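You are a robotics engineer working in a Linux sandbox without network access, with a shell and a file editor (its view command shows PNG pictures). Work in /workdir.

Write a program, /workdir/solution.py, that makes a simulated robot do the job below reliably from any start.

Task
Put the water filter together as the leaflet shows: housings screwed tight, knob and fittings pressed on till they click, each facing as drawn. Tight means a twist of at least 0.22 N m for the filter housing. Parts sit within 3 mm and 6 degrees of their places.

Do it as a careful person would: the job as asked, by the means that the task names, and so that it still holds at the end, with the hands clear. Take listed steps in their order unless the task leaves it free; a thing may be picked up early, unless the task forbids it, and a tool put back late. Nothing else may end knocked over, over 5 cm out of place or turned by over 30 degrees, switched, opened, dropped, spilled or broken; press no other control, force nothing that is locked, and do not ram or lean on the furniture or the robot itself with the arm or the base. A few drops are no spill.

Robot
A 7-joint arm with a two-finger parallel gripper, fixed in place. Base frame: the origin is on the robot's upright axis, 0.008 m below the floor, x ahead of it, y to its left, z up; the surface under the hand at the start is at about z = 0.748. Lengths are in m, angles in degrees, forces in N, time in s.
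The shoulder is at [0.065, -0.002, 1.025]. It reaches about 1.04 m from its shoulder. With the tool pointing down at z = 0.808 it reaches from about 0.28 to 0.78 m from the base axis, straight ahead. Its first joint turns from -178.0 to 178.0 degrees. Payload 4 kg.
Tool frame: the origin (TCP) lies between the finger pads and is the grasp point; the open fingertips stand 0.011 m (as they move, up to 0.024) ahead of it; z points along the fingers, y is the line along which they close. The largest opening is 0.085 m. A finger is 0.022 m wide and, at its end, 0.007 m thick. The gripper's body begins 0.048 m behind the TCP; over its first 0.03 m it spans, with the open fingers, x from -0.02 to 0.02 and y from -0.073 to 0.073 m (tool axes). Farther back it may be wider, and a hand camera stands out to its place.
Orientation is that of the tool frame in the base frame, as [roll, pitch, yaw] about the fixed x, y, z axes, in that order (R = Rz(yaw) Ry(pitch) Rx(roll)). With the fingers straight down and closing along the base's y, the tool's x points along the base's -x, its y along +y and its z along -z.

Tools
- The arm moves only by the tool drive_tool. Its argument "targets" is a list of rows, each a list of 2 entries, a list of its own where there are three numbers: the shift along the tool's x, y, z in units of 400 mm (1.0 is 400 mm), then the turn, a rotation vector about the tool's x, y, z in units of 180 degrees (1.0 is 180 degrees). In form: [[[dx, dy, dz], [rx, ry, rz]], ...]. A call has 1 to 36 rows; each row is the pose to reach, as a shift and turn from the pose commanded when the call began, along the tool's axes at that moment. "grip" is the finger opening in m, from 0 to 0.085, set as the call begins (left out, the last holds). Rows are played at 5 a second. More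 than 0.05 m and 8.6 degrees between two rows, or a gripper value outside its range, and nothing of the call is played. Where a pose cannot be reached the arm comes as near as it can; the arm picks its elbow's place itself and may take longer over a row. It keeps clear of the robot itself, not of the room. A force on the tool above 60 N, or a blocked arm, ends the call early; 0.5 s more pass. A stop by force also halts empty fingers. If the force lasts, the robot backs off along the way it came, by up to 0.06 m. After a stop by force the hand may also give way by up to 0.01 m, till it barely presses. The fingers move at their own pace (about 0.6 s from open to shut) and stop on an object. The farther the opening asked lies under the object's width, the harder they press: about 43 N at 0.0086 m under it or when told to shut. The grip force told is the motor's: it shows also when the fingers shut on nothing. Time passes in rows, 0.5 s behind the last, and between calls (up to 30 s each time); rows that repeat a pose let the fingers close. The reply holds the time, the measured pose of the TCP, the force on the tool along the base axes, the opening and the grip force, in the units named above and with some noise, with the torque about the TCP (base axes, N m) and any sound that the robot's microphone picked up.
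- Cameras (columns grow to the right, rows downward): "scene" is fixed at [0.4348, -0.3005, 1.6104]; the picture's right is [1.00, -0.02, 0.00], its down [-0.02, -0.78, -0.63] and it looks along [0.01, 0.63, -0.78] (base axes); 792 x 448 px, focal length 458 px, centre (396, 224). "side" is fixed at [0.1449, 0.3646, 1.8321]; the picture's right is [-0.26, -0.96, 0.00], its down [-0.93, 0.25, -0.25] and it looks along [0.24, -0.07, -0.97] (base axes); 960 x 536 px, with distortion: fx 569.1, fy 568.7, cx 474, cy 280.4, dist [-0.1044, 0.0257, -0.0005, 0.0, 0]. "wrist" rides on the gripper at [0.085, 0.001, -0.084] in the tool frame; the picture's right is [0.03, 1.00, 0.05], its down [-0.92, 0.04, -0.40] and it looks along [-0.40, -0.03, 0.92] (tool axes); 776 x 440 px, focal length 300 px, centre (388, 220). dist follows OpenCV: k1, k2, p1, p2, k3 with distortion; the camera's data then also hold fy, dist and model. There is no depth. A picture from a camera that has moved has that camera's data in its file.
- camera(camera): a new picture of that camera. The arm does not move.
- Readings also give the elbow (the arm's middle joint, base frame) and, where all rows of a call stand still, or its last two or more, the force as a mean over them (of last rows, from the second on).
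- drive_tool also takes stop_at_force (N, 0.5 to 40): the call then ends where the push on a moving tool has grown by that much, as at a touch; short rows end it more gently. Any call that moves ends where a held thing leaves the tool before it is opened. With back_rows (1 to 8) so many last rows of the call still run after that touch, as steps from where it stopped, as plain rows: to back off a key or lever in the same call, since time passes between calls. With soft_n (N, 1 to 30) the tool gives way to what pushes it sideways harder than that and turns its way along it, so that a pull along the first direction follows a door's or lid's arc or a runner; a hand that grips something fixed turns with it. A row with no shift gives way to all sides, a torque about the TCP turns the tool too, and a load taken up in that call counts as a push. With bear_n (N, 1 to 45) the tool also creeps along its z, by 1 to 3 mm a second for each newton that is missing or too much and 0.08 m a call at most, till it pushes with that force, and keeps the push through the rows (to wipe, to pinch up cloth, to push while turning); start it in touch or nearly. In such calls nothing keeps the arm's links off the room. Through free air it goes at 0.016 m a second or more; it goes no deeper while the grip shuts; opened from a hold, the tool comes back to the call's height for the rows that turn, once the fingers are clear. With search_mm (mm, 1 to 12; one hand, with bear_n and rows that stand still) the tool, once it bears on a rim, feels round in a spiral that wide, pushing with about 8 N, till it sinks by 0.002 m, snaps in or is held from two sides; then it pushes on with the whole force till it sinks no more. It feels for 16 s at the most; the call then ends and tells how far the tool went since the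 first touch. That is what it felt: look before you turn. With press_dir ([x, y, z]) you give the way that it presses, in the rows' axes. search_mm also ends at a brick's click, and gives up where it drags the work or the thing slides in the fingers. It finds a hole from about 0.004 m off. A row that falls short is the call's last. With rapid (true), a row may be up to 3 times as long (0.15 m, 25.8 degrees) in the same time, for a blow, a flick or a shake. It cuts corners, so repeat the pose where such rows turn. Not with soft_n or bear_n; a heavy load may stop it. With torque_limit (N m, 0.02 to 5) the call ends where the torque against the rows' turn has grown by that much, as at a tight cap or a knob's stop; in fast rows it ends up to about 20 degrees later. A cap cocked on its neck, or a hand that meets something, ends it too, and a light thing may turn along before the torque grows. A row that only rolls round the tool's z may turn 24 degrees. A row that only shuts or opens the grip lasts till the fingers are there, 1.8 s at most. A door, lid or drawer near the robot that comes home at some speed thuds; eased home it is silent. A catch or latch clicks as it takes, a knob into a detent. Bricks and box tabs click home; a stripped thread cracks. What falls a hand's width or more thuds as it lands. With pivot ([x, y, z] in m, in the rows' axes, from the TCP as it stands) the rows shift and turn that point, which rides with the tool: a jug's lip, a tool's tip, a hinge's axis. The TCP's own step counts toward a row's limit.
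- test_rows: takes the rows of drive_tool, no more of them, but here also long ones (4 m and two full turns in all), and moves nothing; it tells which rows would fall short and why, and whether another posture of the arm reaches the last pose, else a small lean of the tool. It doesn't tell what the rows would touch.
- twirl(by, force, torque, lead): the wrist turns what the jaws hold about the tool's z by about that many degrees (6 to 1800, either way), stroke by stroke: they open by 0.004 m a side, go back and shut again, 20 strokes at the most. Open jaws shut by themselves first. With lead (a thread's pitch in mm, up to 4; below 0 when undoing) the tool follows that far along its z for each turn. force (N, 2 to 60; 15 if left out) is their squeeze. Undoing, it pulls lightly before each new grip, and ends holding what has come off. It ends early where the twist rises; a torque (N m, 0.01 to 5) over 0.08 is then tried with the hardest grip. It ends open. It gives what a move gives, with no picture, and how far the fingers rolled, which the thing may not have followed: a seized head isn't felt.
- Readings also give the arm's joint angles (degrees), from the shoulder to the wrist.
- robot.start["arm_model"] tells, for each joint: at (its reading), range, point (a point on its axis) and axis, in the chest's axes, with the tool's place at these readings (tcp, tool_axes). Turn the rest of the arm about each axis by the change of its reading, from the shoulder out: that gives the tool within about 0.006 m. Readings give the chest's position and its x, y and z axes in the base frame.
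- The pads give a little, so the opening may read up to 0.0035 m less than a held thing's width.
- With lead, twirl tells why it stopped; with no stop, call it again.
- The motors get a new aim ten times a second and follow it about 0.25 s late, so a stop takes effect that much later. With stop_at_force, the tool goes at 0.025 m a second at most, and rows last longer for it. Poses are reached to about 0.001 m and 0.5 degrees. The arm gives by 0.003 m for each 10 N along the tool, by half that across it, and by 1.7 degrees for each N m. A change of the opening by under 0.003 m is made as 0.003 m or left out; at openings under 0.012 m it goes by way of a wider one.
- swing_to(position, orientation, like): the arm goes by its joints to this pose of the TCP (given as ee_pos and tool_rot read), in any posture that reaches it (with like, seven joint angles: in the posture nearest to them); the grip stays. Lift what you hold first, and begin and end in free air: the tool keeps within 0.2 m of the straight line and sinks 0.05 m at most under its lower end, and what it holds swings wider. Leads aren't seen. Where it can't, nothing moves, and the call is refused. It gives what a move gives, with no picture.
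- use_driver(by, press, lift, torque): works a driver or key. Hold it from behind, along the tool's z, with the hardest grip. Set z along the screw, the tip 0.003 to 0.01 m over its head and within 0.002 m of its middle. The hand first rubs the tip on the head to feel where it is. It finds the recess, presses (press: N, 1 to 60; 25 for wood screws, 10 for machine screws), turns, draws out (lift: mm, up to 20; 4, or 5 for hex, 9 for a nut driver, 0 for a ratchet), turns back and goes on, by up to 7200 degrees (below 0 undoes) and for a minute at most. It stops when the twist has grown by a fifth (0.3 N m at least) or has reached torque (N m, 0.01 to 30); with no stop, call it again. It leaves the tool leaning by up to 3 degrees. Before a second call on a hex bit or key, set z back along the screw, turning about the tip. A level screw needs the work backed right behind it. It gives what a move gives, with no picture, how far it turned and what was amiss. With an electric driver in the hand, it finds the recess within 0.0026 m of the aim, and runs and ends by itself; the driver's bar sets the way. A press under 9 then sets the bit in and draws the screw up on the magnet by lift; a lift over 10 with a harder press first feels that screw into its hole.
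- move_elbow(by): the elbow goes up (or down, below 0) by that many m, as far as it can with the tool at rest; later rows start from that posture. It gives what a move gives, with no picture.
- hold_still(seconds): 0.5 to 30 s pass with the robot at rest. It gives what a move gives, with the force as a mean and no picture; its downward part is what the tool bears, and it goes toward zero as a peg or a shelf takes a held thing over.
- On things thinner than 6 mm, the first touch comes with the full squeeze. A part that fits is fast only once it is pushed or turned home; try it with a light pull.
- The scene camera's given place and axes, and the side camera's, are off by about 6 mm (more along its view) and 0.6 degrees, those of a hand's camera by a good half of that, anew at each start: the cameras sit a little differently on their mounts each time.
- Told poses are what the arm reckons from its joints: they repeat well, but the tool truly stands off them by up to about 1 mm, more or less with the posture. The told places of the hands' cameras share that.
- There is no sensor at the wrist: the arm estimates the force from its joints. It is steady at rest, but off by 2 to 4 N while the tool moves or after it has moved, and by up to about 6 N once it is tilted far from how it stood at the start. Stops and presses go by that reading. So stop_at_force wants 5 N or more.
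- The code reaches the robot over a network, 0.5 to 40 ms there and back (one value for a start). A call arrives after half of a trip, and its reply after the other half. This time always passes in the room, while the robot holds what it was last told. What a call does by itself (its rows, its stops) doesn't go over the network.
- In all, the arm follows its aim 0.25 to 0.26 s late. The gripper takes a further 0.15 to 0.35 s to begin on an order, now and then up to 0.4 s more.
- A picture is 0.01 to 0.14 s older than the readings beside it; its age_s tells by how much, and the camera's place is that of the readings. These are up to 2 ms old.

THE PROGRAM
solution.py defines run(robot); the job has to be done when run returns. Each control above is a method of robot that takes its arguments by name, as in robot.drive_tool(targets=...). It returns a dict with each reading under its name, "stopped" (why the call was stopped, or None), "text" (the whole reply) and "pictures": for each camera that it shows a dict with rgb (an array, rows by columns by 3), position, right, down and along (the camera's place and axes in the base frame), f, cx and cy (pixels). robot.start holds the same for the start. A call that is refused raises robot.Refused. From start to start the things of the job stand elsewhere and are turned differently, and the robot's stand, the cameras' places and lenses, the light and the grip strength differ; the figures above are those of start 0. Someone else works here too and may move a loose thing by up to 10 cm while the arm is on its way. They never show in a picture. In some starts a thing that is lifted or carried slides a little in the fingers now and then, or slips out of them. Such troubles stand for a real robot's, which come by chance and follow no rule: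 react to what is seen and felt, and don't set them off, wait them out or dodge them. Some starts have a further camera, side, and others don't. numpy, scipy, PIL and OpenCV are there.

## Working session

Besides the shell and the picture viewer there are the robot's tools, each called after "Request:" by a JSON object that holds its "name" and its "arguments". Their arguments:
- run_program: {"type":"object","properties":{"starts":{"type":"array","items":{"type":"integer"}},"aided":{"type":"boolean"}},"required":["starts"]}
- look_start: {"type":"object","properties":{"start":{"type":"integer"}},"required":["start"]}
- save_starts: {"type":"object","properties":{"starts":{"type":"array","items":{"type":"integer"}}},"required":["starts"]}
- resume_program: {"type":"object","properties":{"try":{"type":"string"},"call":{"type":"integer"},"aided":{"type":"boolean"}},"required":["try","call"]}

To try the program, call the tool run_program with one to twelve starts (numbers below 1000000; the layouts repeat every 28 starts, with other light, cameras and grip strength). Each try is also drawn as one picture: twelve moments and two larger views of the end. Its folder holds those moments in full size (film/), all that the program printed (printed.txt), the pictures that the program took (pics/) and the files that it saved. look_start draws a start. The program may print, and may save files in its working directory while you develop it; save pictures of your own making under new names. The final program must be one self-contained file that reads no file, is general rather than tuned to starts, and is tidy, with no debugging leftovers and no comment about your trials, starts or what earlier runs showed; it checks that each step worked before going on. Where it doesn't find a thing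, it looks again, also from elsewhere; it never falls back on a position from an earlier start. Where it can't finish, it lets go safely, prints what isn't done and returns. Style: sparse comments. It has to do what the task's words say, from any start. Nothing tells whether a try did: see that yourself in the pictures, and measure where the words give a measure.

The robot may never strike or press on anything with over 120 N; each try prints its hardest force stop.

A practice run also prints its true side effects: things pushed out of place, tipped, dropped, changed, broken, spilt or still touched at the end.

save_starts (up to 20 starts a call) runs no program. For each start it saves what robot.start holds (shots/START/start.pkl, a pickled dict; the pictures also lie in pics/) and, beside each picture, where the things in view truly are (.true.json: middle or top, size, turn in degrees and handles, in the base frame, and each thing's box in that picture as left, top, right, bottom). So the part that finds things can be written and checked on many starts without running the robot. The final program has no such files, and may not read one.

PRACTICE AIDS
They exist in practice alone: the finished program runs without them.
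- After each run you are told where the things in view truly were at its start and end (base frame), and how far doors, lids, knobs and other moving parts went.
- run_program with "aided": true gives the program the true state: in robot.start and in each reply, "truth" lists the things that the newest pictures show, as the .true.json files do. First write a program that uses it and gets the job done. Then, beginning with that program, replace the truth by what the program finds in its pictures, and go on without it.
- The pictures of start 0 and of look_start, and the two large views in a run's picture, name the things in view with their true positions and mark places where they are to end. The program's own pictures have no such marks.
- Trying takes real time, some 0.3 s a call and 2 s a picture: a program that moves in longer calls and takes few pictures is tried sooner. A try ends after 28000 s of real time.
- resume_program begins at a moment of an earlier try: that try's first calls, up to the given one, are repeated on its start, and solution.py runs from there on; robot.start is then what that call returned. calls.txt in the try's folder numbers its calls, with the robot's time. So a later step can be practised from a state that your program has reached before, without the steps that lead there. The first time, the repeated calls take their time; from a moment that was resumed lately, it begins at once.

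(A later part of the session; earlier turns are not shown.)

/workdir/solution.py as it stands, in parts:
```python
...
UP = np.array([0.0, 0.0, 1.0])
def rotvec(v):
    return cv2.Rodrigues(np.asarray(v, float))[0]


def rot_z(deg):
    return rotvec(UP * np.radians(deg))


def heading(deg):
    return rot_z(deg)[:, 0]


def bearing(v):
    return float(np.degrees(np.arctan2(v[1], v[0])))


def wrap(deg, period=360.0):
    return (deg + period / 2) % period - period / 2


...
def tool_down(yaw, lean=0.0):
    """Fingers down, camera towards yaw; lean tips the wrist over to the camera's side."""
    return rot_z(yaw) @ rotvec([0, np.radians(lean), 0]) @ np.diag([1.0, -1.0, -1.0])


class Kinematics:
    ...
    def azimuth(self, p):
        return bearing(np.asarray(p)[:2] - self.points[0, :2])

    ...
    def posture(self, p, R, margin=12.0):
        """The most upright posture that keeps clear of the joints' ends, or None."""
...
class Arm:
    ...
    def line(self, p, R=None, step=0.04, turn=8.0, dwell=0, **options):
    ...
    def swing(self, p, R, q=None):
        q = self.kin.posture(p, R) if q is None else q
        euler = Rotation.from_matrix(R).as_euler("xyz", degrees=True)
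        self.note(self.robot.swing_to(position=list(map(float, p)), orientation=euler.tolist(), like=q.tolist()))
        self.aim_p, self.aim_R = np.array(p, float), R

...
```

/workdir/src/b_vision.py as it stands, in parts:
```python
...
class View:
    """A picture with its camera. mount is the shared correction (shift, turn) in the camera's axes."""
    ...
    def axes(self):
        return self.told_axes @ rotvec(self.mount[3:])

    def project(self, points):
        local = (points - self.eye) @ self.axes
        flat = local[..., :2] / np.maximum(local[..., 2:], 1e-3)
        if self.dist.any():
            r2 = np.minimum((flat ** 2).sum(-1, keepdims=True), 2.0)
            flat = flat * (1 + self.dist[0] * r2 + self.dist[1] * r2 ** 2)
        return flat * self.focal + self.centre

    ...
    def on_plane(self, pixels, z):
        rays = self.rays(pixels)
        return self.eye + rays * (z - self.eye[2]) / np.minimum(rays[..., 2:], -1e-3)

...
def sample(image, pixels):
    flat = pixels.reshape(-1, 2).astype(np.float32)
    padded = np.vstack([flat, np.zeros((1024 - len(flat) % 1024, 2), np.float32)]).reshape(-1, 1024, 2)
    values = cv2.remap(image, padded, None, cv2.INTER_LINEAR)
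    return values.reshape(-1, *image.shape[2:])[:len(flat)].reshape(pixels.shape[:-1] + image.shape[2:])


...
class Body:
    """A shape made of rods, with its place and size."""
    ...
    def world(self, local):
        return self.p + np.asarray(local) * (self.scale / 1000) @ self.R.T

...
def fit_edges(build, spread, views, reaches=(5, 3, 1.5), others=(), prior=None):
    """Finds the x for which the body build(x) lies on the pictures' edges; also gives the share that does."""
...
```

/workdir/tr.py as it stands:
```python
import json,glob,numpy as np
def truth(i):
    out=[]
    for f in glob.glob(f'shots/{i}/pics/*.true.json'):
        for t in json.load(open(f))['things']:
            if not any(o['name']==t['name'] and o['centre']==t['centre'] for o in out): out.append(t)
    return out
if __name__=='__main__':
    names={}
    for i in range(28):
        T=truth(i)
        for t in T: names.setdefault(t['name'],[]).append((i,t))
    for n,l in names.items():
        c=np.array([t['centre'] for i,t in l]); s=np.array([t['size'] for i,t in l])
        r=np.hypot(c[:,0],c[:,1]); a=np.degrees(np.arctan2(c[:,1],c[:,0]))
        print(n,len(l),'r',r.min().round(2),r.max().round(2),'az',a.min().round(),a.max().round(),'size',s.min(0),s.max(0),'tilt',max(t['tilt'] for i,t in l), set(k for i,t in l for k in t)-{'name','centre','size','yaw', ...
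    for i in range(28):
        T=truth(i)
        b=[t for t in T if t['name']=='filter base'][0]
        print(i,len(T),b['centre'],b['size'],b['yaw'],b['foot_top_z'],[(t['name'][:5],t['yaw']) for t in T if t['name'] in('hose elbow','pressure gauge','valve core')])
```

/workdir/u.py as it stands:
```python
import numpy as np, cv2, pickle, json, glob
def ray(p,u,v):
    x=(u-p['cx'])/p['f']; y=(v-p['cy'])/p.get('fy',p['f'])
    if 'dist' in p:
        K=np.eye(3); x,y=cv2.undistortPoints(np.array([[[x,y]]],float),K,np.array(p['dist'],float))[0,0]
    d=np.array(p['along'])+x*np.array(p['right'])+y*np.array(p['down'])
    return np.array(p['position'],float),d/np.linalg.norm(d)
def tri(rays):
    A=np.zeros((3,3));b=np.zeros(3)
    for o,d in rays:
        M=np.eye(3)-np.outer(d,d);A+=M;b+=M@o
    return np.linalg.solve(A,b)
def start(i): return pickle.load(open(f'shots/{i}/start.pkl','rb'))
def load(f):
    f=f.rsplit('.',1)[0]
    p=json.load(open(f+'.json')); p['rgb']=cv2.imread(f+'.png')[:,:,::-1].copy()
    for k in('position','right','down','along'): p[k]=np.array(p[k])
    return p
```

View /workdir/v/z.png

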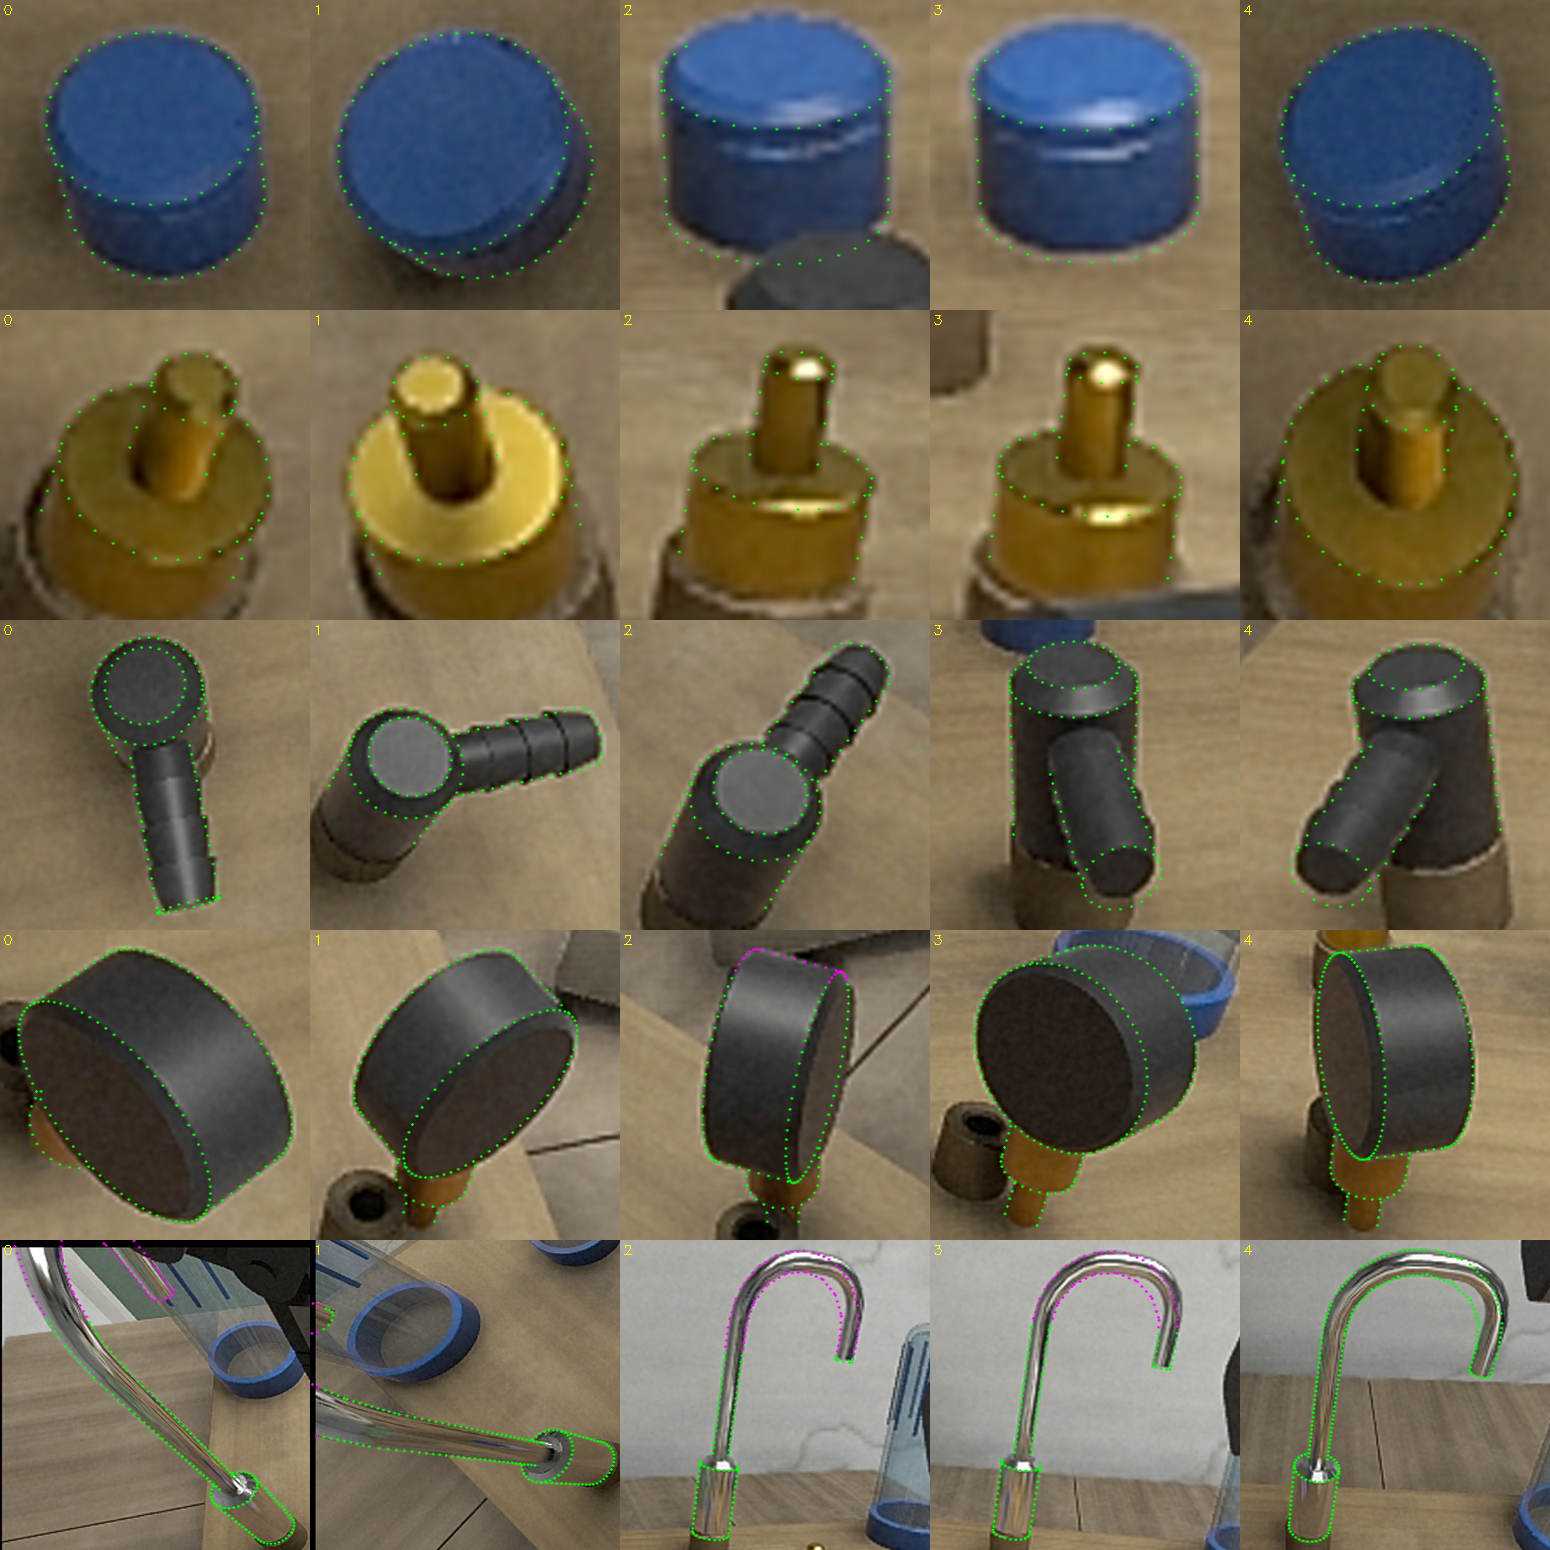

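```bash
cd /workdir; cat > src/c_base.py <<'E'


# The base's axes: x runs from IN to OUT, y from the ports to the sockets, z up from its underside.
PLATE_TOP, PORT_TOP, SOCKET_TOP = 28.0, 44.3, 41.6
PORTS = np.array([[-110.0, -40, 0], [-41, -40, 0], [41, -40, 0], [110, -40, 0]])
SOCKETS = np.array([[-82.0, 29, 0], [0, 29, 0], [82, 29, 0]])
PORT_SHAPES = [rod(at + UP * PLATE_TOP, at + UP * PORT_TOP, radius, "sab", radius - 5.5)
               for at, radius in zip(PORTS, (10.2, 9.15, 12.0, 11.15))]
SOCKET_SHAPES = [rod(at + UP * PLATE_TOP, at + UP * SOCKET_TOP, 22.85, "sah", 19.07) for at in SOCKETS]


def blue_spots(view):
    red, _, blue = cv2.split(cv2.GaussianBlur(view.rgb, (0, 0), 0.8))
    mask = ((blue - red) / (blue + red + 20) > 0.27) & (view.clear > 0)
    mask = cv2.morphologyEx(mask.astype(np.uint8), cv2.MORPH_CLOSE, np.ones((3, 3), np.uint8))
    contours = cv2.findContours(mask, cv2.RETR_EXTERNAL, cv2.CHAIN_APPROX_SIMPLE)[0]
    moments = [cv2.moments(cv2.convexHull(c)) for c in contours]
    moments = sorted((m for m in moments if m["m00"] > 10), key=lambda m: -m["m00"])[:30]
    return np.array([[m["m10"] / m["m00"], m["m01"] / m["m00"]] for m in moments]).reshape(-1, 2)


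def spot_base(view, table):
    """A row of blue ports beside a pale plate: (merit, rough base, port numbers, their pixels) or None."""
    pixels = blue_spots(view)
    spots = view.on_plane(pixels, table + 0.038)
    plate = np.array([[x, y, PLATE_TOP] for x in (-120, -41, 41, 120) for y in (-15, 10, 35, 55)])
    best = None
    for i, j in np.ndindex(len(spots), len(spots)):
        for m, n in ((0, 3), (0, 2), (1, 3)):
            scale = 1000 * np.linalg.norm(spots[j] - spots[i]) / (PORTS[n, 0] - PORTS[m, 0])
            if not 0.82 < scale < 1.25:
                continue
            R = rot_z(bearing(spots[j] - spots[i]))
            base = Body(PORT_SHAPES + SOCKET_SHAPES, spots[i] - UP * 0.038 - R @ PORTS[m] * scale / 1000, R, scale)
            gaps = np.linalg.norm((base.world(PORTS)[:, None] - spots)[..., :2], axis=-1)
            ports = np.flatnonzero(gaps.min(1) < 0.009)
            if len(ports) < 3:
                continue
            at = view.project(base.world(plate))
            colours = sample(view.rgb, at)[sample(view.clear, at) > 0.5]
            pale = colours.min(1) / np.percentile(view.rgb[::8, ::8].min(2), 97)
            if len(pale) >= 6 and np.median(pale) > 0.55:
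                merit = len(ports) + 5 * np.minimum(pale, 1.1).mean() - 50 * gaps.min(1)[ports].sum()
                if best is None or merit > best[0]:
                    best = merit, base, ports, pixels[gaps.argmin(1)[ports]]
    return best


def calibrate(views, base, mount):
    """Fits the base's pose and size together with the hand camera's true seat on its bracket."""
    def builder(start, seat):
        def build(x):
            mount[:] = seat + x[5:]
            return Body(start.shape, start.p + x[:3], rot_z(x[3]) @ start.R, start.scale + x[4])
        return build

    sightings = [(view, found) for view in views if (found := spot_base(view, base.p[2]))
                 and np.linalg.norm(found[1].p - base.p) < 0.05]
    if len(sightings) < 3:
        return base, 0.0
    spread = np.array([0.03, 0.03, 0.03, 10, 0.1] + [0.004] * 3 + [0.007] * 3)
    rough = builder(base, np.zeros(6))

    def residuals(y):
        centres = rough(y * spread).world(PORTS + UP * 37)
        return np.concatenate([(v.project(centres[found[2]]) - found[3]).ravel() / 2 for v, found in sightings] + [y / 2])

    base = rough(least_squares(residuals, np.zeros(11), loss="soft_l1").x * spread)
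    return fit_edges(builder(base, mount.copy()), spread, views, reaches=(6, 4, 2.5, 1.5))
E
cat > src/m_job.py <<'E'


class Failure(Exception):
    pass


class Cell:
    """The arm, its camera and what is known of the things on the table."""

    def __init__(self, robot):
        self.robot = robot
        self.arm = arm = Arm(robot)
        self.mount = np.zeros(6)
        self.first_view = View(robot.start["pictures"]["wrist"], self.mount, (arm.p, arm.R, arm.width))
        self.eye_in_tool = (self.first_view.eye - arm.p) @ arm.R
        self.gaze_in_tool = self.first_view.axes[:, 2] @ arm.R
        self.table = 0.745
        self.base = None

    def look(self):
        arm = self.arm
        return View(self.robot.camera(camera="wrist")["pictures"]["wrist"], self.mount, (arm.p, arm.R, arm.width))

    def look_at(self, target, turn, lean, height):
        """A picture of target with the TCP that high over the table; turn counts from straight outwards."""
        kin = self.arm.kin
        outwards = kin.azimuth(target)
        for tip in (0, 8, 16, 24, 32, 40):
            R = rotvec(heading(outwards - 90) * np.radians(tip)) @ tool_down(outwards + turn, lean)
            gaze, offset = R @ self.gaze_in_tool, R @ self.eye_in_tool
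            p = target + gaze * (self.table + height + offset[2] - target[2]) / gaze[2] - offset
            q = kin.posture(p, R)
            if q is not None:
                self.arm.swing(p, R, q)
                self.arm.line(p)
                return self.look()
        return None

    def find_base(self):
        fixed = [View(picture) for name, picture in self.robot.start["pictures"].items() if name != "wrist"]
        hints = sorted(filter(None, (spot_base(v, self.table) for v in fixed + [self.first_view])), key=lambda f: -f[0])
        places = [hint[1].p for hint in hints] + [heading(a) * 0.58 + UP * self.table for a in (45, 10, 80, -25, 115)]
        for place in places:
            view = self.look_at(place, 140, 0, 0.25)
            found = view and spot_base(view, self.table)
            if not found:
                continue
            middle = found[1].world([0, -15, 35])
            views = [view] + [self.look_at(middle, *pose) for pose in
                              ((150, 20, 0.2), (70, -10, 0.18), (-10, 0, 0.18), (-90, 15, 0.19), (-150, -12, 0.18))]
            base, quality = calibrate([v for v in views if v], found[1], self.mount)
            log('base', base.p.round(4), round(bearing(base.R[:, 0]), 2), round(base.scale, 4), round(quality, 2), (self.mount * 1000).round(1))
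            if quality > 0.6:
                self.base, self.table = base, base.p[2]
                return
            self.mount[:] = 0
        raise Failure("the filter base wasn't found")
E
cat > src/x_dbg.py <<'E'

import pickle, time
_N = [0]
def log(*a):
    with open('log.txt', 'a') as f: print(*a, file=f)
def say(a, tag=''):
    r = a.reply
    skip = ('t:', 'ee_pos', 'tool_rot', 'force:', 'torque:', 'grip_width', 'finger_force', 'joint angles', 'elbow', 'chest', 'joints allow', 'mean force')
    extra = [l for l in r['text'].split('\n') if not l.startswith(skip)]
    err = np.degrees(Rotation.from_matrix(a.R @ a.aim_R.T).as_rotvec())
    log(tag, 't', r['t'], 'p', r['ee_pos'], 'e', ((a.p - a.aim_p) * 1000).round(1), err.round(1), 'F', r['force'], 'T', r['torque'], 'w', r['grip_width'], r['finger_force'], *extra)
_look = Cell.look
def look(self):
    v = _look(self); _N[0] += 1
    with open('hands.pkl', 'ab') as f: pickle.dump((v.hand, self.mount.copy(), self.base and (self.base.p, self.base.R, self.base.scale)), f)
    v.tag = _N[0]
    return v
Cell.look = look
E
cat > e2.py <<'E'
def run(robot):
    c=Cell(robot); c.find_base(); a=c.arm
    az=a.kin.azimuth(c.base.p)
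    a.line(a.aim_p+UP*0.08)
    for d in (-48,-33,-18,18,33,48):
        c.look_at(heading(bearing(c.base.p)+d)*0.66+UP*(c.table+0.03),0,-18,0.3)
E
cat > mk.sh <<'E'
cat src/[a-x]_*.py $1 > solution.py
E
sh mk.sh e2.py; echo "def log(*a): pass" >> dev.py
cat > t4.py <<'E'
from dev import *
from tr import truth
for i in list(range(30))+[56,57]:
    s=u.start(i); b=[t for t in truth(i) if t['name']=='filter base'][0]; o=[]
    for n,p in s['pictures'].items():
        v=View(p,None,(np.array(s['ee_pos']),Rotation.from_euler('xyz',s['tool_rot'],degrees=True).as_matrix(),.085) if n=='wrist' else None)
        f=spot_base(v,0.745)
        o.append('-' if f is None else '%.1f/%d/%d'%(f[0],np.linalg.norm((f[1].p-b['centre'])[:2])*1000,wrap(bearing(f[1].R[:,0])-b['yaw'])))
    print(i,*o,end=' | ')
E
python3 t4.py
```

```text
0 9.4/7/0 9.5/5/0 - | 1 9.2/6/0 - 8.5/12/0 | 2 8.8/5/0 8.9/10/0 - | 3 9.2/17/0 8.3/2/0 7.4/6/0 | 4 8.7/23/-1 8.8/5/0 - | 5 9.0/18/0 9.2/7/0 - | 6 8.6/12/0 8.6/8/0 - | 7 9.5/5/0 9.0/7/0 - | 8 9.3/8/0 9.3/6/0 8.4/4/0 | 9 - 8.4/10/-2 8.4/4/0 | 10 8.6/12/0 8.5/7/-2 - | 11 9.4/16/0 - - | 12 8.7/25/0 9.1/7/-1 - | 13 7.9/20/0 - - | 14 9.3/7/0 - 9.2/3/0 | 15 8.7/9/0 8.9/4/0 - | 16 9.0/21/0 8.9/3/0 - | 17 9.0/23/0 9.2/7/0 - | 18 9.2/2/0 - - | 19 9.0/0/0 9.0/2/0 - | 20 9.2/17/0 9.4/9/0 8.7/6/0 | 21 8.9/25/0 - - | 22 8.6/35/0 8.8/11/0 - | 23 8.9/17/0 5.9/332/26 - | 24 9.4/15/0 9.1/5/0 8.2/8/0 | 25 9.3/3/0 9.0/3/0 7.8/10/-1 | 26 9.4/16/0 9.1/5/0 - | 27 9.1/9/0 8.8/11/0 8.4/5/0 | 28 9.3/4/0 9.3/2/0 - | 29 9.3/13/0 7.7/5/0 - | 56 8.1/15/0 9.0/3/0 7.3/5/0 | 57 9.4/1/0 9.1/1/0 - | 
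```

```bash
cd /workdir; cat >> e2.py <<'E'
    if abs(c.base.p[0]-0.444)+abs(c.base.p[1]-0.335)<0.005:
        for t,turn,lean,h in (([0.507,0.107,0.81],100,25,0.2),([0.507,0.107,0.81],150,10,0.2),([0.507,0.107,0.81],-130,10,0.2),([0.507,0.107,0.81],40,-10,0.22),([0.72,0.06,0.86],100,25,0.21),([0.72,0.06,0.86],30,0,0.22),([0.72,0.06,0.86],-50,10,0.22),
            ([0.25,0.52,0.82],-90,25,0.19),([0.25,0.52,0.82],-150,10,0.19),([0.25,0.52,0.82],0,0,0.19),([0.25,0.52,0.82],90,0,0.19),
            ([0.40,0.614,0.773],-90,20,0.16),([0.40,0.614,0.773],-30,-15,0.15),([0.40,0.614,0.773],-140,0,0.17)):
            c.look_at(np.array(t),turn,lean,h)
E
sh mk.sh e2.py
```

```text
(no output)
```

Request:
{"name": "run_program", "arguments": {"starts": [0,1,5,8,11,12,18,22]}}

```text
start 0: the program ran to its end; ended at 139 s after 79 calls; force stops 0; side effects: none; picture: runs/006_start0/film.png
truly, at the start (base frame, m): filter base middle [0.444, 0.335, 0.771], turned -87.0 degrees; sealing ring middle [0.316, 0.759, 0.773], turned 57.0 degrees; core tube middle [0.231, 0.712, 0.82], turned 179.0 degrees; white sediment cartridge middle [0.129, 0.658, 0.815], turned 14.0 degrees; sealing ring middle [0.36, 0.685, 0.773], turned 15.0 degrees; core tube middle [0.257, 0.65, 0.82], turned 122.0 degrees; black carbon cartridge middle [0.182, 0.572, 0.815], turned -173.0 degrees; sealing ring middle [0.401, 0.614, 0.773], turned -158.0 degrees; core tube middle [0.303, 0.577, 0.82], turned 86.0 degrees; orange ceramic cartridge middle [0.216, 0.494, 0.815], turned -152.0 degrees; valve core middle [0.668, 0.12, 0.785], turned 35.0 degrees; filter housing middle [0.507, 0.107, 0.822], turned -25.0 degrees; filter housing middle [0.582, 0.071, 0.822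], turned 66.0 degrees; filter housing middle [0.631, -0.019, 0.822], turned -23.0 degrees; hose elbow middle [0.692, 0.232, 0.788], turned -55.0 degrees; pressure gauge middle [0.61, 0.195, 0.797], turned -36.0 degrees
truly, at the end (base frame, m): filter base middle [0.444, 0.335, 0.771], turned -87.0 degrees; sealing ring middle [0.316, 0.759, 0.773], turned 57.0 degrees; core tube middle [0.231, 0.712, 0.82], turned 179.0 degrees; white sediment cartridge middle [0.129, 0.658, 0.815], turned 14.0 degrees; sealing ring middle [0.36, 0.685, 0.773], turned 15.0 degrees; core tube middle [0.257, 0.65, 0.82], turned 122.0 degrees; black carbon cartridge middle [0.182, 0.572, 0.815], turned -173.0 degrees; sealing ring middle [0.401, 0.614, 0.773], turned -158.0 degrees; core tube middle [0.303, 0.577, 0.82], turned 86.0 degrees; orange ceramic cartridge middle [0.216, 0.494, 0.815], turned -152.0 degrees; valve core middle [0.668, 0.12, 0.785], turned 35.0 degrees; filter housing middle [0.507, 0.107, 0.822], turned -25.0 degrees; filter housing middle [0.582, 0.071, 0.822], turned 66.0 degrees; filter housing middle [0.631, -0.019, 0.822], turned -23.0 degrees; hose elbow middle [0.692, 0.232, 0.788], turned -55.0 degrees; pressure gauge middle [0.61, 0.195, 0.797], turned -36.0 degrees

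start 1: the program ran to its end; ended at 53 s after 37 calls; force stops 0; side effects: none; picture: runs/006_start1/film.png
truly, at the start (base frame, m): filter base middle [0.426, 0.369, 0.768], turned -65.0 degrees; sealing ring middle [0.312, 0.759, 0.77], turned -146.0 degrees; core tube middle [0.203, 0.686, 0.819], turned -102.0 degrees; white sediment cartridge middle [0.187, 0.55, 0.813], turned 148.0 degrees; sealing ring middle [0.361, 0.687, 0.77], turned -133.0 degrees; core tube middle [0.239, 0.619, 0.819], turned 176.0 degrees; black carbon cartridge middle [0.231, 0.494, 0.813], turned 46.0 degrees; sealing ring middle [0.403, 0.615, 0.77], turned -163.0 degrees; core tube middle [0.298, 0.569, 0.819], turned -37.0 degrees; orange ceramic cartridge middle [0.136, 0.625, 0.813], turned 130.0 degrees; valve core middle [0.666, 0.141, 0.782], turned 30.0 degrees; filter housing middle [0.528, 0.177, 0.82], turned 151.0 degrees; filter housing middle [0.554, 0.066, 0.82], turned 31.0 degrees; filter housing middle [0.617, 0.016, 0.82], turned -75.0 degrees; hose elbow middle [0.624, 0.213, 0.785], turned -155.0 degrees; pressure gauge middle [0.712, 0.269, 0.794], turned -125.0 degrees
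truly, at the end (base frame, m): filter base middle [0.426, 0.369, 0.768], turned -65.0 degrees; sealing ring middle [0.312, 0.759, 0.77], turned -146.0 degrees; core tube middle [0.203, 0.686, 0.819], turned -102.0 degrees; white sediment cartridge middle [0.187, 0.55, 0.813], turned 148.0 degrees; sealing ring middle [0.361, 0.687, 0.77], turned -133.0 degrees; core tube middle [0.239, 0.619, 0.819], turned 176.0 degrees; black carbon cartridge middle [0.231, 0.494, 0.813], turned 46.0 degrees; sealing ring middle [0.403, 0.615, 0.77], turned -163.0 degrees; core tube middle [0.298, 0.569, 0.819], turned -37.0 degrees; orange ceramic cartridge middle [0.136, 0.625, 0.813], turned 130.0 degrees; valve core middle [0.666, 0.141, 0.782], turned 30.0 degrees; filter housing middle [0.528, 0.177, 0.82], turned 151.0 degrees; filter housing middle [0.554, 0.066, 0.82], turned 31.0 degrees; filter housing middle [0.617, 0.016, 0.82], turned -75.0 degrees; hose elbow middle [0.624, 0.213, 0.785], turned -155.0 degrees; pressure gauge middle [0.712, 0.269, 0.794], turned -125.0 degrees

start 5: the program ran to its end; ended at 50 s after 37 calls; force stops 0; side effects: none; picture: runs/006_start5/film.png
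truly, at the start (base frame, m): filter base middle [0.307, 0.503, 0.759], turned -55.0 degrees; sealing ring middle [0.03, 0.829, 0.762], turned 73.0 degrees; core tube middle [-0.014, 0.716, 0.811], turned -92.0 degrees; white sediment cartridge middle [-0.019, 0.625, 0.805], turned 4.0 degrees; sealing ring middle [0.101, 0.79, 0.762], turned 57.0 degrees; core tube middle [0.067, 0.679, 0.811], turned 79.0 degrees; black carbon cartridge middle [0.098, 0.555, 0.805], turned -54.0 degrees; sealing ring middle [0.172, 0.745, 0.762], turned -128.0 degrees; core tube middle [0.098, 0.632, 0.811], turned 96.0 degrees; orange ceramic cartridge middle [-0.06, 0.659, 0.805], turned -115.0 degrees; valve core middle [0.602, 0.296, 0.772], turned 90.0 degrees; filter housing middle [0.447, 0.328, 0.813], turned 3.0 degrees; filter housing middle [0.508, 0.257, 0.813], turned 156.0 degrees; filter housing middle [0.559, 0.194, 0.813], turned -48.0 degrees; hose elbow middle [0.604, 0.441, 0.777], turned -47.0 degrees; pressure gauge middle [0.532, 0.353, 0.786], turned 3.0 degrees
truly, at the end (base frame, m): filter base middle [0.307, 0.503, 0.759], turned -55.0 degrees; sealing ring middle [0.03, 0.829, 0.762], turned 73.0 degrees; core tube middle [-0.014, 0.716, 0.811], turned -92.0 degrees; white sediment cartridge middle [-0.019, 0.625, 0.805], turned 4.0 degrees; sealing ring middle [0.101, 0.79, 0.762], turned 57.0 degrees; core tube middle [0.067, 0.679, 0.811], turned 79.0 degrees; black carbon cartridge middle [0.098, 0.555, 0.805], turned -54.0 degrees; sealing ring middle [0.172, 0.745, 0.762], turned -128.0 degrees; core tube middle [0.098, 0.632, 0.811], turned 96.0 degrees; orange ceramic cartridge middle [-0.06, 0.659, 0.805], turned -115.0 degrees; valve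 core middle [0.602, 0.296, 0.772], turned 90.0 degrees; filter housing middle [0.447, 0.328, 0.813], turned 3.0 degrees; filter housing middle [0.508, 0.257, 0.813], turned 156.0 degrees; filter housing middle [0.559, 0.194, 0.813], turned -48.0 degrees; hose elbow middle [0.604, 0.441, 0.777], turned -47.0 degrees; pressure gauge middle [0.532, 0.353, 0.786], turned 3.0 degrees

start 8: the program ran to its end; ended at 48 s after 37 calls; force stops 0; side effects: none; picture: runs/006_start8/film.png
truly, at the start (base frame, m): filter base middle [0.435, 0.354, 0.771], turned -45.0 degrees; sealing ring middle [0.344, 0.76, 0.773], turned -138.0 degrees; core tube middle [0.216, 0.713, 0.823], turned 4.0 degrees; white sediment cartridge middle [0.167, 0.678, 0.817], turned 100.0 degrees; sealing ring middle [0.377, 0.681, 0.773], turned 52.0 degrees; core tube middle [0.301, 0.628, 0.823], turned -97.0 degrees; black carbon cartridge middle [0.182, 0.607, 0.817], turned -122.0 degrees; sealing ring middle [0.418, 0.602, 0.773], turned -169.0 degrees; core tube middle [0.314, 0.562, 0.823], turned 105.0 degrees; orange ceramic cartridge middle [0.22, 0.514, 0.817], turned 31.0 degrees; valve core middle [0.652, 0.086, 0.784], turned -134.0 degrees; filter housing middle [0.506, 0.074, 0.825], turned 176.0 degrees; filter housing middle [0.576, 0.052, 0.825], turned 29.0 degrees; filter housing middle [0.637, -0.054, 0.825], turned 146.0 degrees; hose elbow middle [0.677, 0.23, 0.788], turned -50.0 degrees; pressure gauge middle [0.608, 0.174, 0.8], turned -50.0 degrees
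truly, at the end (base frame, m): filter base middle [0.435, 0.354, 0.771], turned -45.0 degrees; sealing ring middle [0.344, 0.76, 0.773], turned -138.0 degrees; core tube middle [0.216, 0.713, 0.823], turned 4.0 degrees; white sediment cartridge middle [0.167, 0.678, 0.817], turned 100.0 degrees; sealing ring middle [0.377, 0.681, 0.773], turned 52.0 degrees; core tube middle [0.301, 0.628, 0.823], turned -97.0 degrees; black carbon cartridge middle [0.182, 0.607, 0.817], turned -122.0 degrees; sealing ring middle [0.418, 0.602, 0.773], turned -169.0 degrees; core tube middle [0.314, 0.562, 0.823], turned 105.0 degrees; orange ceramic cartridge middle [0.22, 0.514, 0.817], turned 31.0 degrees; valve core middle [0.652, 0.086, 0.784], turned -134.0 degrees; filter housing middle [0.506, 0.074, 0.825], turned 176.0 degrees; filter housing middle [0.576, 0.052, 0.825], turned 29.0 degrees; filter housing middle [0.637, -0.054, 0.825], turned 146.0 degrees; hose elbow middle [0.677, 0.23, 0.788], turned -50.0 degrees; pressure gauge middle [0.608, 0.174, 0.8], turned -50.0 degrees

start 11: the program crashed; ended at 47 s after 35 calls; force stops 0; side effects: none; picture: runs/006_start11/film.png
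truly, at the start (base frame, m): filter base middle [0.302, 0.456, 0.756], turned -39.0 degrees; sealing ring middle [0.032, 0.814, 0.759], turned -126.0 degrees; core tube middle [-0.037, 0.701, 0.807], turned 97.0 degrees; white sediment cartridge middle [0.045, 0.527, 0.802], turned -70.0 degrees; sealing ring middle [0.096, 0.767, 0.759], turned -113.0 degrees; core tube middle [0.054, 0.667, 0.807], turned -40.0 degrees; black carbon cartridge middle [-0.005, 0.6, 0.802], turned -166.0 degrees; sealing ring middle [0.168, 0.71, 0.759], turned 72.0 degrees; core tube middle [0.076, 0.616, 0.807], turned 53.0 degrees; orange ceramic cartridge middle [-0.079, 0.645, 0.802], turned -70.0 degrees; valve core middle [0.579, 0.331, 0.771], turned 53.0 degrees; filter housing middle [0.419, 0.289, 0.809], turned 94.0 degrees; filter housing middle [0.506, 0.258, 0.809], turned -143.0 degrees; filter housing middle [0.568, 0.191, 0.809], turned 137.0 degrees; hose elbow middle [0.567, 0.449, 0.774], turned -37.0 degrees; pressure gauge middle [0.517, 0.4, 0.783], turned 55.0 degrees
truly, at the end (base frame, m): filter base middle [0.302, 0.456, 0.756], turned -39.0 degrees; sealing ring middle [0.032, 0.814, 0.759], turned -126.0 degrees; core tube middle [-0.037, 0.701, 0.807], turned 97.0 degrees; white sediment cartridge middle [0.045, 0.527, 0.802], turned -70.0 degrees; sealing ring middle [0.096, 0.767, 0.759], turned -113.0 degrees; core tube middle [0.054, 0.667, 0.807], turned -40.0 degrees; black carbon cartridge middle [-0.005, 0.6, 0.802], turned -166.0 degrees; sealing ring middle [0.168, 0.71, 0.759], turned 72.0 degrees; core tube middle [0.076, 0.616, 0.807], turned 53.0 degrees; orange ceramic cartridge middle [-0.079, 0.645, 0.802], turned -70.0 degrees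; valve core middle [0.579, 0.331, 0.771], turned 53.0 degrees; filter housing middle [0.419, 0.289, 0.809], turned 94.0 degrees; filter housing middle [0.506, 0.258, 0.809], turned -143.0 degrees; filter housing middle [0.568, 0.191, 0.809], turned 137.0 degrees; hose elbow middle [0.567, 0.449, 0.774], turned -37.0 degrees; pressure gauge middle [0.517, 0.4, 0.783], turned 55.0 degrees
Traceback (most recent call last):
  File "solution.py", line 480, in run
    c.look_at(heading(bearing(c.base.p)+d)*0.66+UP*(c.table+0.03),0,-18,0.3)
    ~~~~~~~~~^^^^^^^^^^^^^^^^^^^^^^^^^^^^^^^^^^^^^^^^^^^^^^^^^^^^^^^^^^^^^^^
  File "solution.py", line 433, in look_at
    self.arm.swing(p, R, q)
    ~~~~~~~~~~~~~~^^^^^^^^^
  File "solution.py", line 130, in swing
    self.note(self.robot.swing_to(position=list(map(float, p)), orientation=euler.tolist(), like=q.tolist()))
              ~~~~~~~~~~~~~~~~~~~^^^^^^^^^^^^^^^^^^^^^^^^^^^^^^^^^^^^^^^^^^^^^^^^^^^^^^^^^^^^^^^^^^^^^^^^^^^
Refused: it found no way there; nothing moved

start 12: the program ran to its end; ended at 50 s after 37 calls; force stops 0; side effects: none; picture: runs/006_start12/film.png
truly, at the start (base frame, m): filter base middle [0.445, 0.347, 0.766], turned -61.0 degrees; sealing ring middle [0.323, 0.747, 0.768], turned 43.0 degrees; core tube middle [0.225, 0.662, 0.816], turned -106.0 degrees; white sediment cartridge middle [0.286, 0.474, 0.81], turned -7.0 degrees; sealing ring middle [0.376, 0.685, 0.768], turned 44.0 degrees; core tube middle [0.31, 0.612, 0.816], turned -101.0 degrees; black carbon cartridge middle [0.212, 0.545, 0.81], turned -104.0 degrees; sealing ring middle [0.428, 0.615, 0.768], turned 63.0 degrees; core tube middle [0.352, 0.551, 0.816], turned 62.0 degrees; orange ceramic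 cartridge middle [0.152, 0.63, 0.81], turned -59.0 degrees; valve core middle [0.651, 0.117, 0.78], turned 40.0 degrees; filter housing middle [0.496, 0.121, 0.817], turned 80.0 degrees; filter housing middle [0.541, 0.026, 0.817], turned 63.0 degrees; filter housing middle [0.605, 0.005, 0.817], turned 9.0 degrees; hose elbow middle [0.667, 0.233, 0.783], turned -50.0 degrees; pressure gauge middle [0.602, 0.206, 0.792], turned 145.0 degrees
truly, at the end (base frame, m): filter base middle [0.445, 0.347, 0.766], turned -61.0 degrees; sealing ring middle [0.323, 0.747, 0.768], turned 43.0 degrees; core tube middle [0.225, 0.662, 0.816], turned -106.0 degrees; white sediment cartridge middle [0.286, 0.474, 0.81], turned -7.0 degrees; sealing ring middle [0.376, 0.685, 0.768], turned 44.0 degrees; core tube middle [0.31, 0.612, 0.816], turned -101.0 degrees; black carbon cartridge middle [0.212, 0.545, 0.81], turned -104.0 degrees; sealing ring middle [0.428, 0.615, 0.768], turned 63.0 degrees; core tube middle [0.352, 0.551, 0.816], turned 62.0 degrees; orange ceramic cartridge middle [0.152, 0.63, 0.81], turned -59.0 degrees; valve core middle [0.651, 0.117, 0.78], turned 40.0 degrees; filter housing middle [0.496, 0.121, 0.817], turned 80.0 degrees; filter housing middle [0.541, 0.026, 0.817], turned 63.0 degrees; filter housing middle [0.605, 0.005, 0.817], turned 9.0 degrees; hose elbow middle [0.667, 0.233, 0.783], turned -50.0 degrees; pressure gauge middle [0.602, 0.206, 0.792], turned 145.0 degrees

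start 18: the program ran to its end; ended at 50 s after 37 calls; force stops 0; side effects: none; picture: runs/006_start18/film.png
truly, at the start (base frame, m): filter base middle [0.367, 0.442, 0.765], turned -27.0 degrees; sealing ring middle [0.168, 0.821, 0.768], turned 40.0 degrees; core tube middle [0.093, 0.727, 0.817], turned 161.0 degrees; white sediment cartridge middle [0.002, 0.677, 0.811], turned -22.0 degrees; sealing ring middle [0.228, 0.749, 0.768], turned 42.0 degrees; core tube middle [0.164, 0.675, 0.817], turned -113.0 degrees; black carbon cartridge middle [0.115, 0.532, 0.811], turned -7.0 degrees; sealing ring middle [0.283, 0.691, 0.768], turned 65.0 degrees; core tube middle [0.205, 0.595, 0.817], turned 56.0 degrees; orange ceramic cartridge middle [0.088, 0.6, 0.811], turned 22.0 degrees; valve core middle [0.636, 0.266, 0.78], turned 49.0 degrees; filter housing middle [0.482, 0.239, 0.819], turned -98.0 degrees; filter housing middle [0.541, 0.159, 0.819], turned -94.0 degrees; filter housing middle [0.606, 0.123, 0.819], turned -160.0 degrees; hose elbow middle [0.584, 0.331, 0.781], turned -55.0 degrees; pressure gauge middle [0.609, 0.368, 0.792], turned -10.0 degrees
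truly, at the end (base frame, m): filter base middle [0.367, 0.442, 0.765], turned -27.0 degrees; sealing ring middle [0.168, 0.821, 0.768], turned 40.0 degrees; core tube middle [0.093, 0.727, 0.817], turned 161.0 degrees; white sediment cartridge middle [0.002, 0.677, 0.811], turned -22.0 degrees; sealing ring middle [0.228, 0.749, 0.768], turned 42.0 degrees; core tube middle [0.164, 0.675, 0.817], turned -113.0 degrees; black carbon cartridge middle [0.115, 0.532, 0.811], turned -7.0 degrees; sealing ring middle [0.283, 0.691, 0.768], turned 65.0 degrees; core tube middle [0.205, 0.595, 0.817], turned 56.0 degrees; orange ceramic cartridge middle [0.088, 0.6, 0.811], turned 22.0 degrees; valve core middle [0.636, 0.266, 0.78], turned 49.0 degrees; filter housing middle [0.482, 0.239, 0.819], turned -98.0 degrees; filter housing middle [0.541, 0.159, 0.819], turned -94.0 degrees; filter housing middle [0.606, 0.123, 0.819], turned -160.0 degrees; hose elbow middle [0.584, 0.331, 0.781], turned -55.0 degrees; pressure gauge middle [0.609, 0.368, 0.792], turned -10.0 degrees

start 22: the program crashed; ended at 47 s after 35 calls; force stops 0; side effects: none; picture: runs/006_start22/film.png
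truly, at the start (base frame, m): filter base middle [0.323, 0.484, 0.753], turned -45.0 degrees; sealing ring middle [0.104, 0.833, 0.755], turned -126.0 degrees; core tube middle [0.017, 0.727, 0.802], turned 166.0 degrees; white sediment cartridge middle [0.109, 0.575, 0.796], turned 113.0 degrees; sealing ring middle [0.166, 0.772, 0.755], turned -132.0 degrees; core tube middle [0.075, 0.689, 0.802], turned 136.0 degrees; black carbon cartridge middle [0.025, 0.627, 0.796], turned 103.0 degrees; sealing ring middle [0.225, 0.719, 0.755], turned 23.0 degrees; core tube middle [0.125, 0.621, 0.802], turned 49.0 degrees; orange ceramic cartridge middle [-0.057, 0.689, 0.796], turned -162.0 degrees; valve core middle [0.626, 0.305, 0.767], turned 58.0 degrees; filter housing middle [0.51, 0.261, 0.803], turned -155.0 degrees; filter housing middle [0.579, 0.211, 0.803], turned 1.0 degrees; filter housing middle [0.647, 0.159, 0.803], turned 155.0 degrees; hose elbow middle [0.604, 0.417, 0.769], turned -32.0 degrees; pressure gauge middle [0.546, 0.327, 0.778], turned 106.0 degrees
truly, at the end (base frame, m): filter base middle [0.323, 0.484, 0.753], turned -45.0 degrees; sealing ring middle [0.104, 0.833, 0.755], turned -126.0 degrees; core tube middle [0.017, 0.727, 0.802], turned 166.0 degrees; white sediment cartridge middle [0.109, 0.575, 0.796], turned 113.0 degrees; sealing ring middle [0.166, 0.772, 0.755], turned -132.0 degrees; core tube middle [0.075, 0.689, 0.802], turned 136.0 degrees; black carbon cartridge middle [0.025, 0.627, 0.796], turned 103.0 degrees; sealing ring middle [0.225, 0.719, 0.755], turned 23.0 degrees; core tube middle [0.125, 0.621, 0.802], turned 49.0 degrees; orange ceramic cartridge middle [-0.057, 0.689, 0.796], turned -162.0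 degrees; valve core middle [0.626, 0.305, 0.767], turned 58.0 degrees; filter housing middle [0.51, 0.261, 0.803], turned -155.0 degrees; filter housing middle [0.579, 0.211, 0.803], turned 1.0 degrees; filter housing middle [0.647, 0.159, 0.803], turned 155.0 degrees; hose elbow middle [0.604, 0.417, 0.769], turned -32.0 degrees; pressure gauge middle [0.546, 0.327, 0.778], turned 106.0 degrees
Traceback (most recent call last):
  File "solution.py", line 480, in run
    c.look_at(heading(bearing(c.base.p)+d)*0.66+UP*(c.table+0.03),0,-18,0.3)
    ~~~~~~~~~^^^^^^^^^^^^^^^^^^^^^^^^^^^^^^^^^^^^^^^^^^^^^^^^^^^^^^^^^^^^^^^
  File "solution.py", line 433, in look_at
    self.arm.swing(p, R, q)
    ~~~~~~~~~~~~~~^^^^^^^^^
  File "solution.py", line 130, in swing
    self.note(self.robot.swing_to(position=list(map(float, p)), orientation=euler.tolist(), like=q.tolist()))
              ~~~~~~~~~~~~~~~~~~~^^^^^^^^^^^^^^^^^^^^^^^^^^^^^^^^^^^^^^^^^^^^^^^^^^^^^^^^^^^^^^^^^^^^^^^^^^^
Refused: it found no way there; nothing moved
```

```bash
cd /workdir; for d in runs/*; do [ -f $d/log.txt ] && echo $d $(cat $d/log.txt) $(ls $d/pics/*wrist.png | wc -l); done
```

```text
runs/006_start0 base [0.443 0.3342 0.7487] -87.26 0.9948 0.91 [ 2.8 0.3 -2.8 8.8 -4. -1.3] 27
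runs/006_start1 base [0.4243 0.3685 0.7455] -65.17 1.0193 0.86 [-1.1 0.5 -0.4 1.6 -4.4 1.7] 13
runs/006_start11 base [0.3002 0.4548 0.7341] -39.3 1.0218 0.89 [-2.3 2.1 3.1 -3.1 2.4 -0.4] 12
runs/006_start12 base [0.4434 0.3454 0.7435] -61.1 1.0078 0.88 [-1.4 1. 5.3 1.6 5.2 2. ] 13
runs/006_start18 base [0.3665 0.4406 0.7417] -26.72 1.058 0.91 [ 1.8 -1.4 5.6 -1.2 -0.5 -3.9] 13
runs/006_start22 base [0.3223 0.4829 0.7313] -44.98 0.9939 0.89 [-1.4 2.4 -6.5 1.8 -4.8 -1.3] 12
runs/006_start5 base [0.3058 0.5026 0.7362] -55.37 1.0493 0.9 [-0.8 1.1 -1.7 4.5 6.8 1.7] 13
runs/006_start8 base [0.435 0.3527 0.747 ] -45.32 1.0622 0.92 [ 1.6 -1.7 -0.8 1.6 -7.2 -0.4] 13
```

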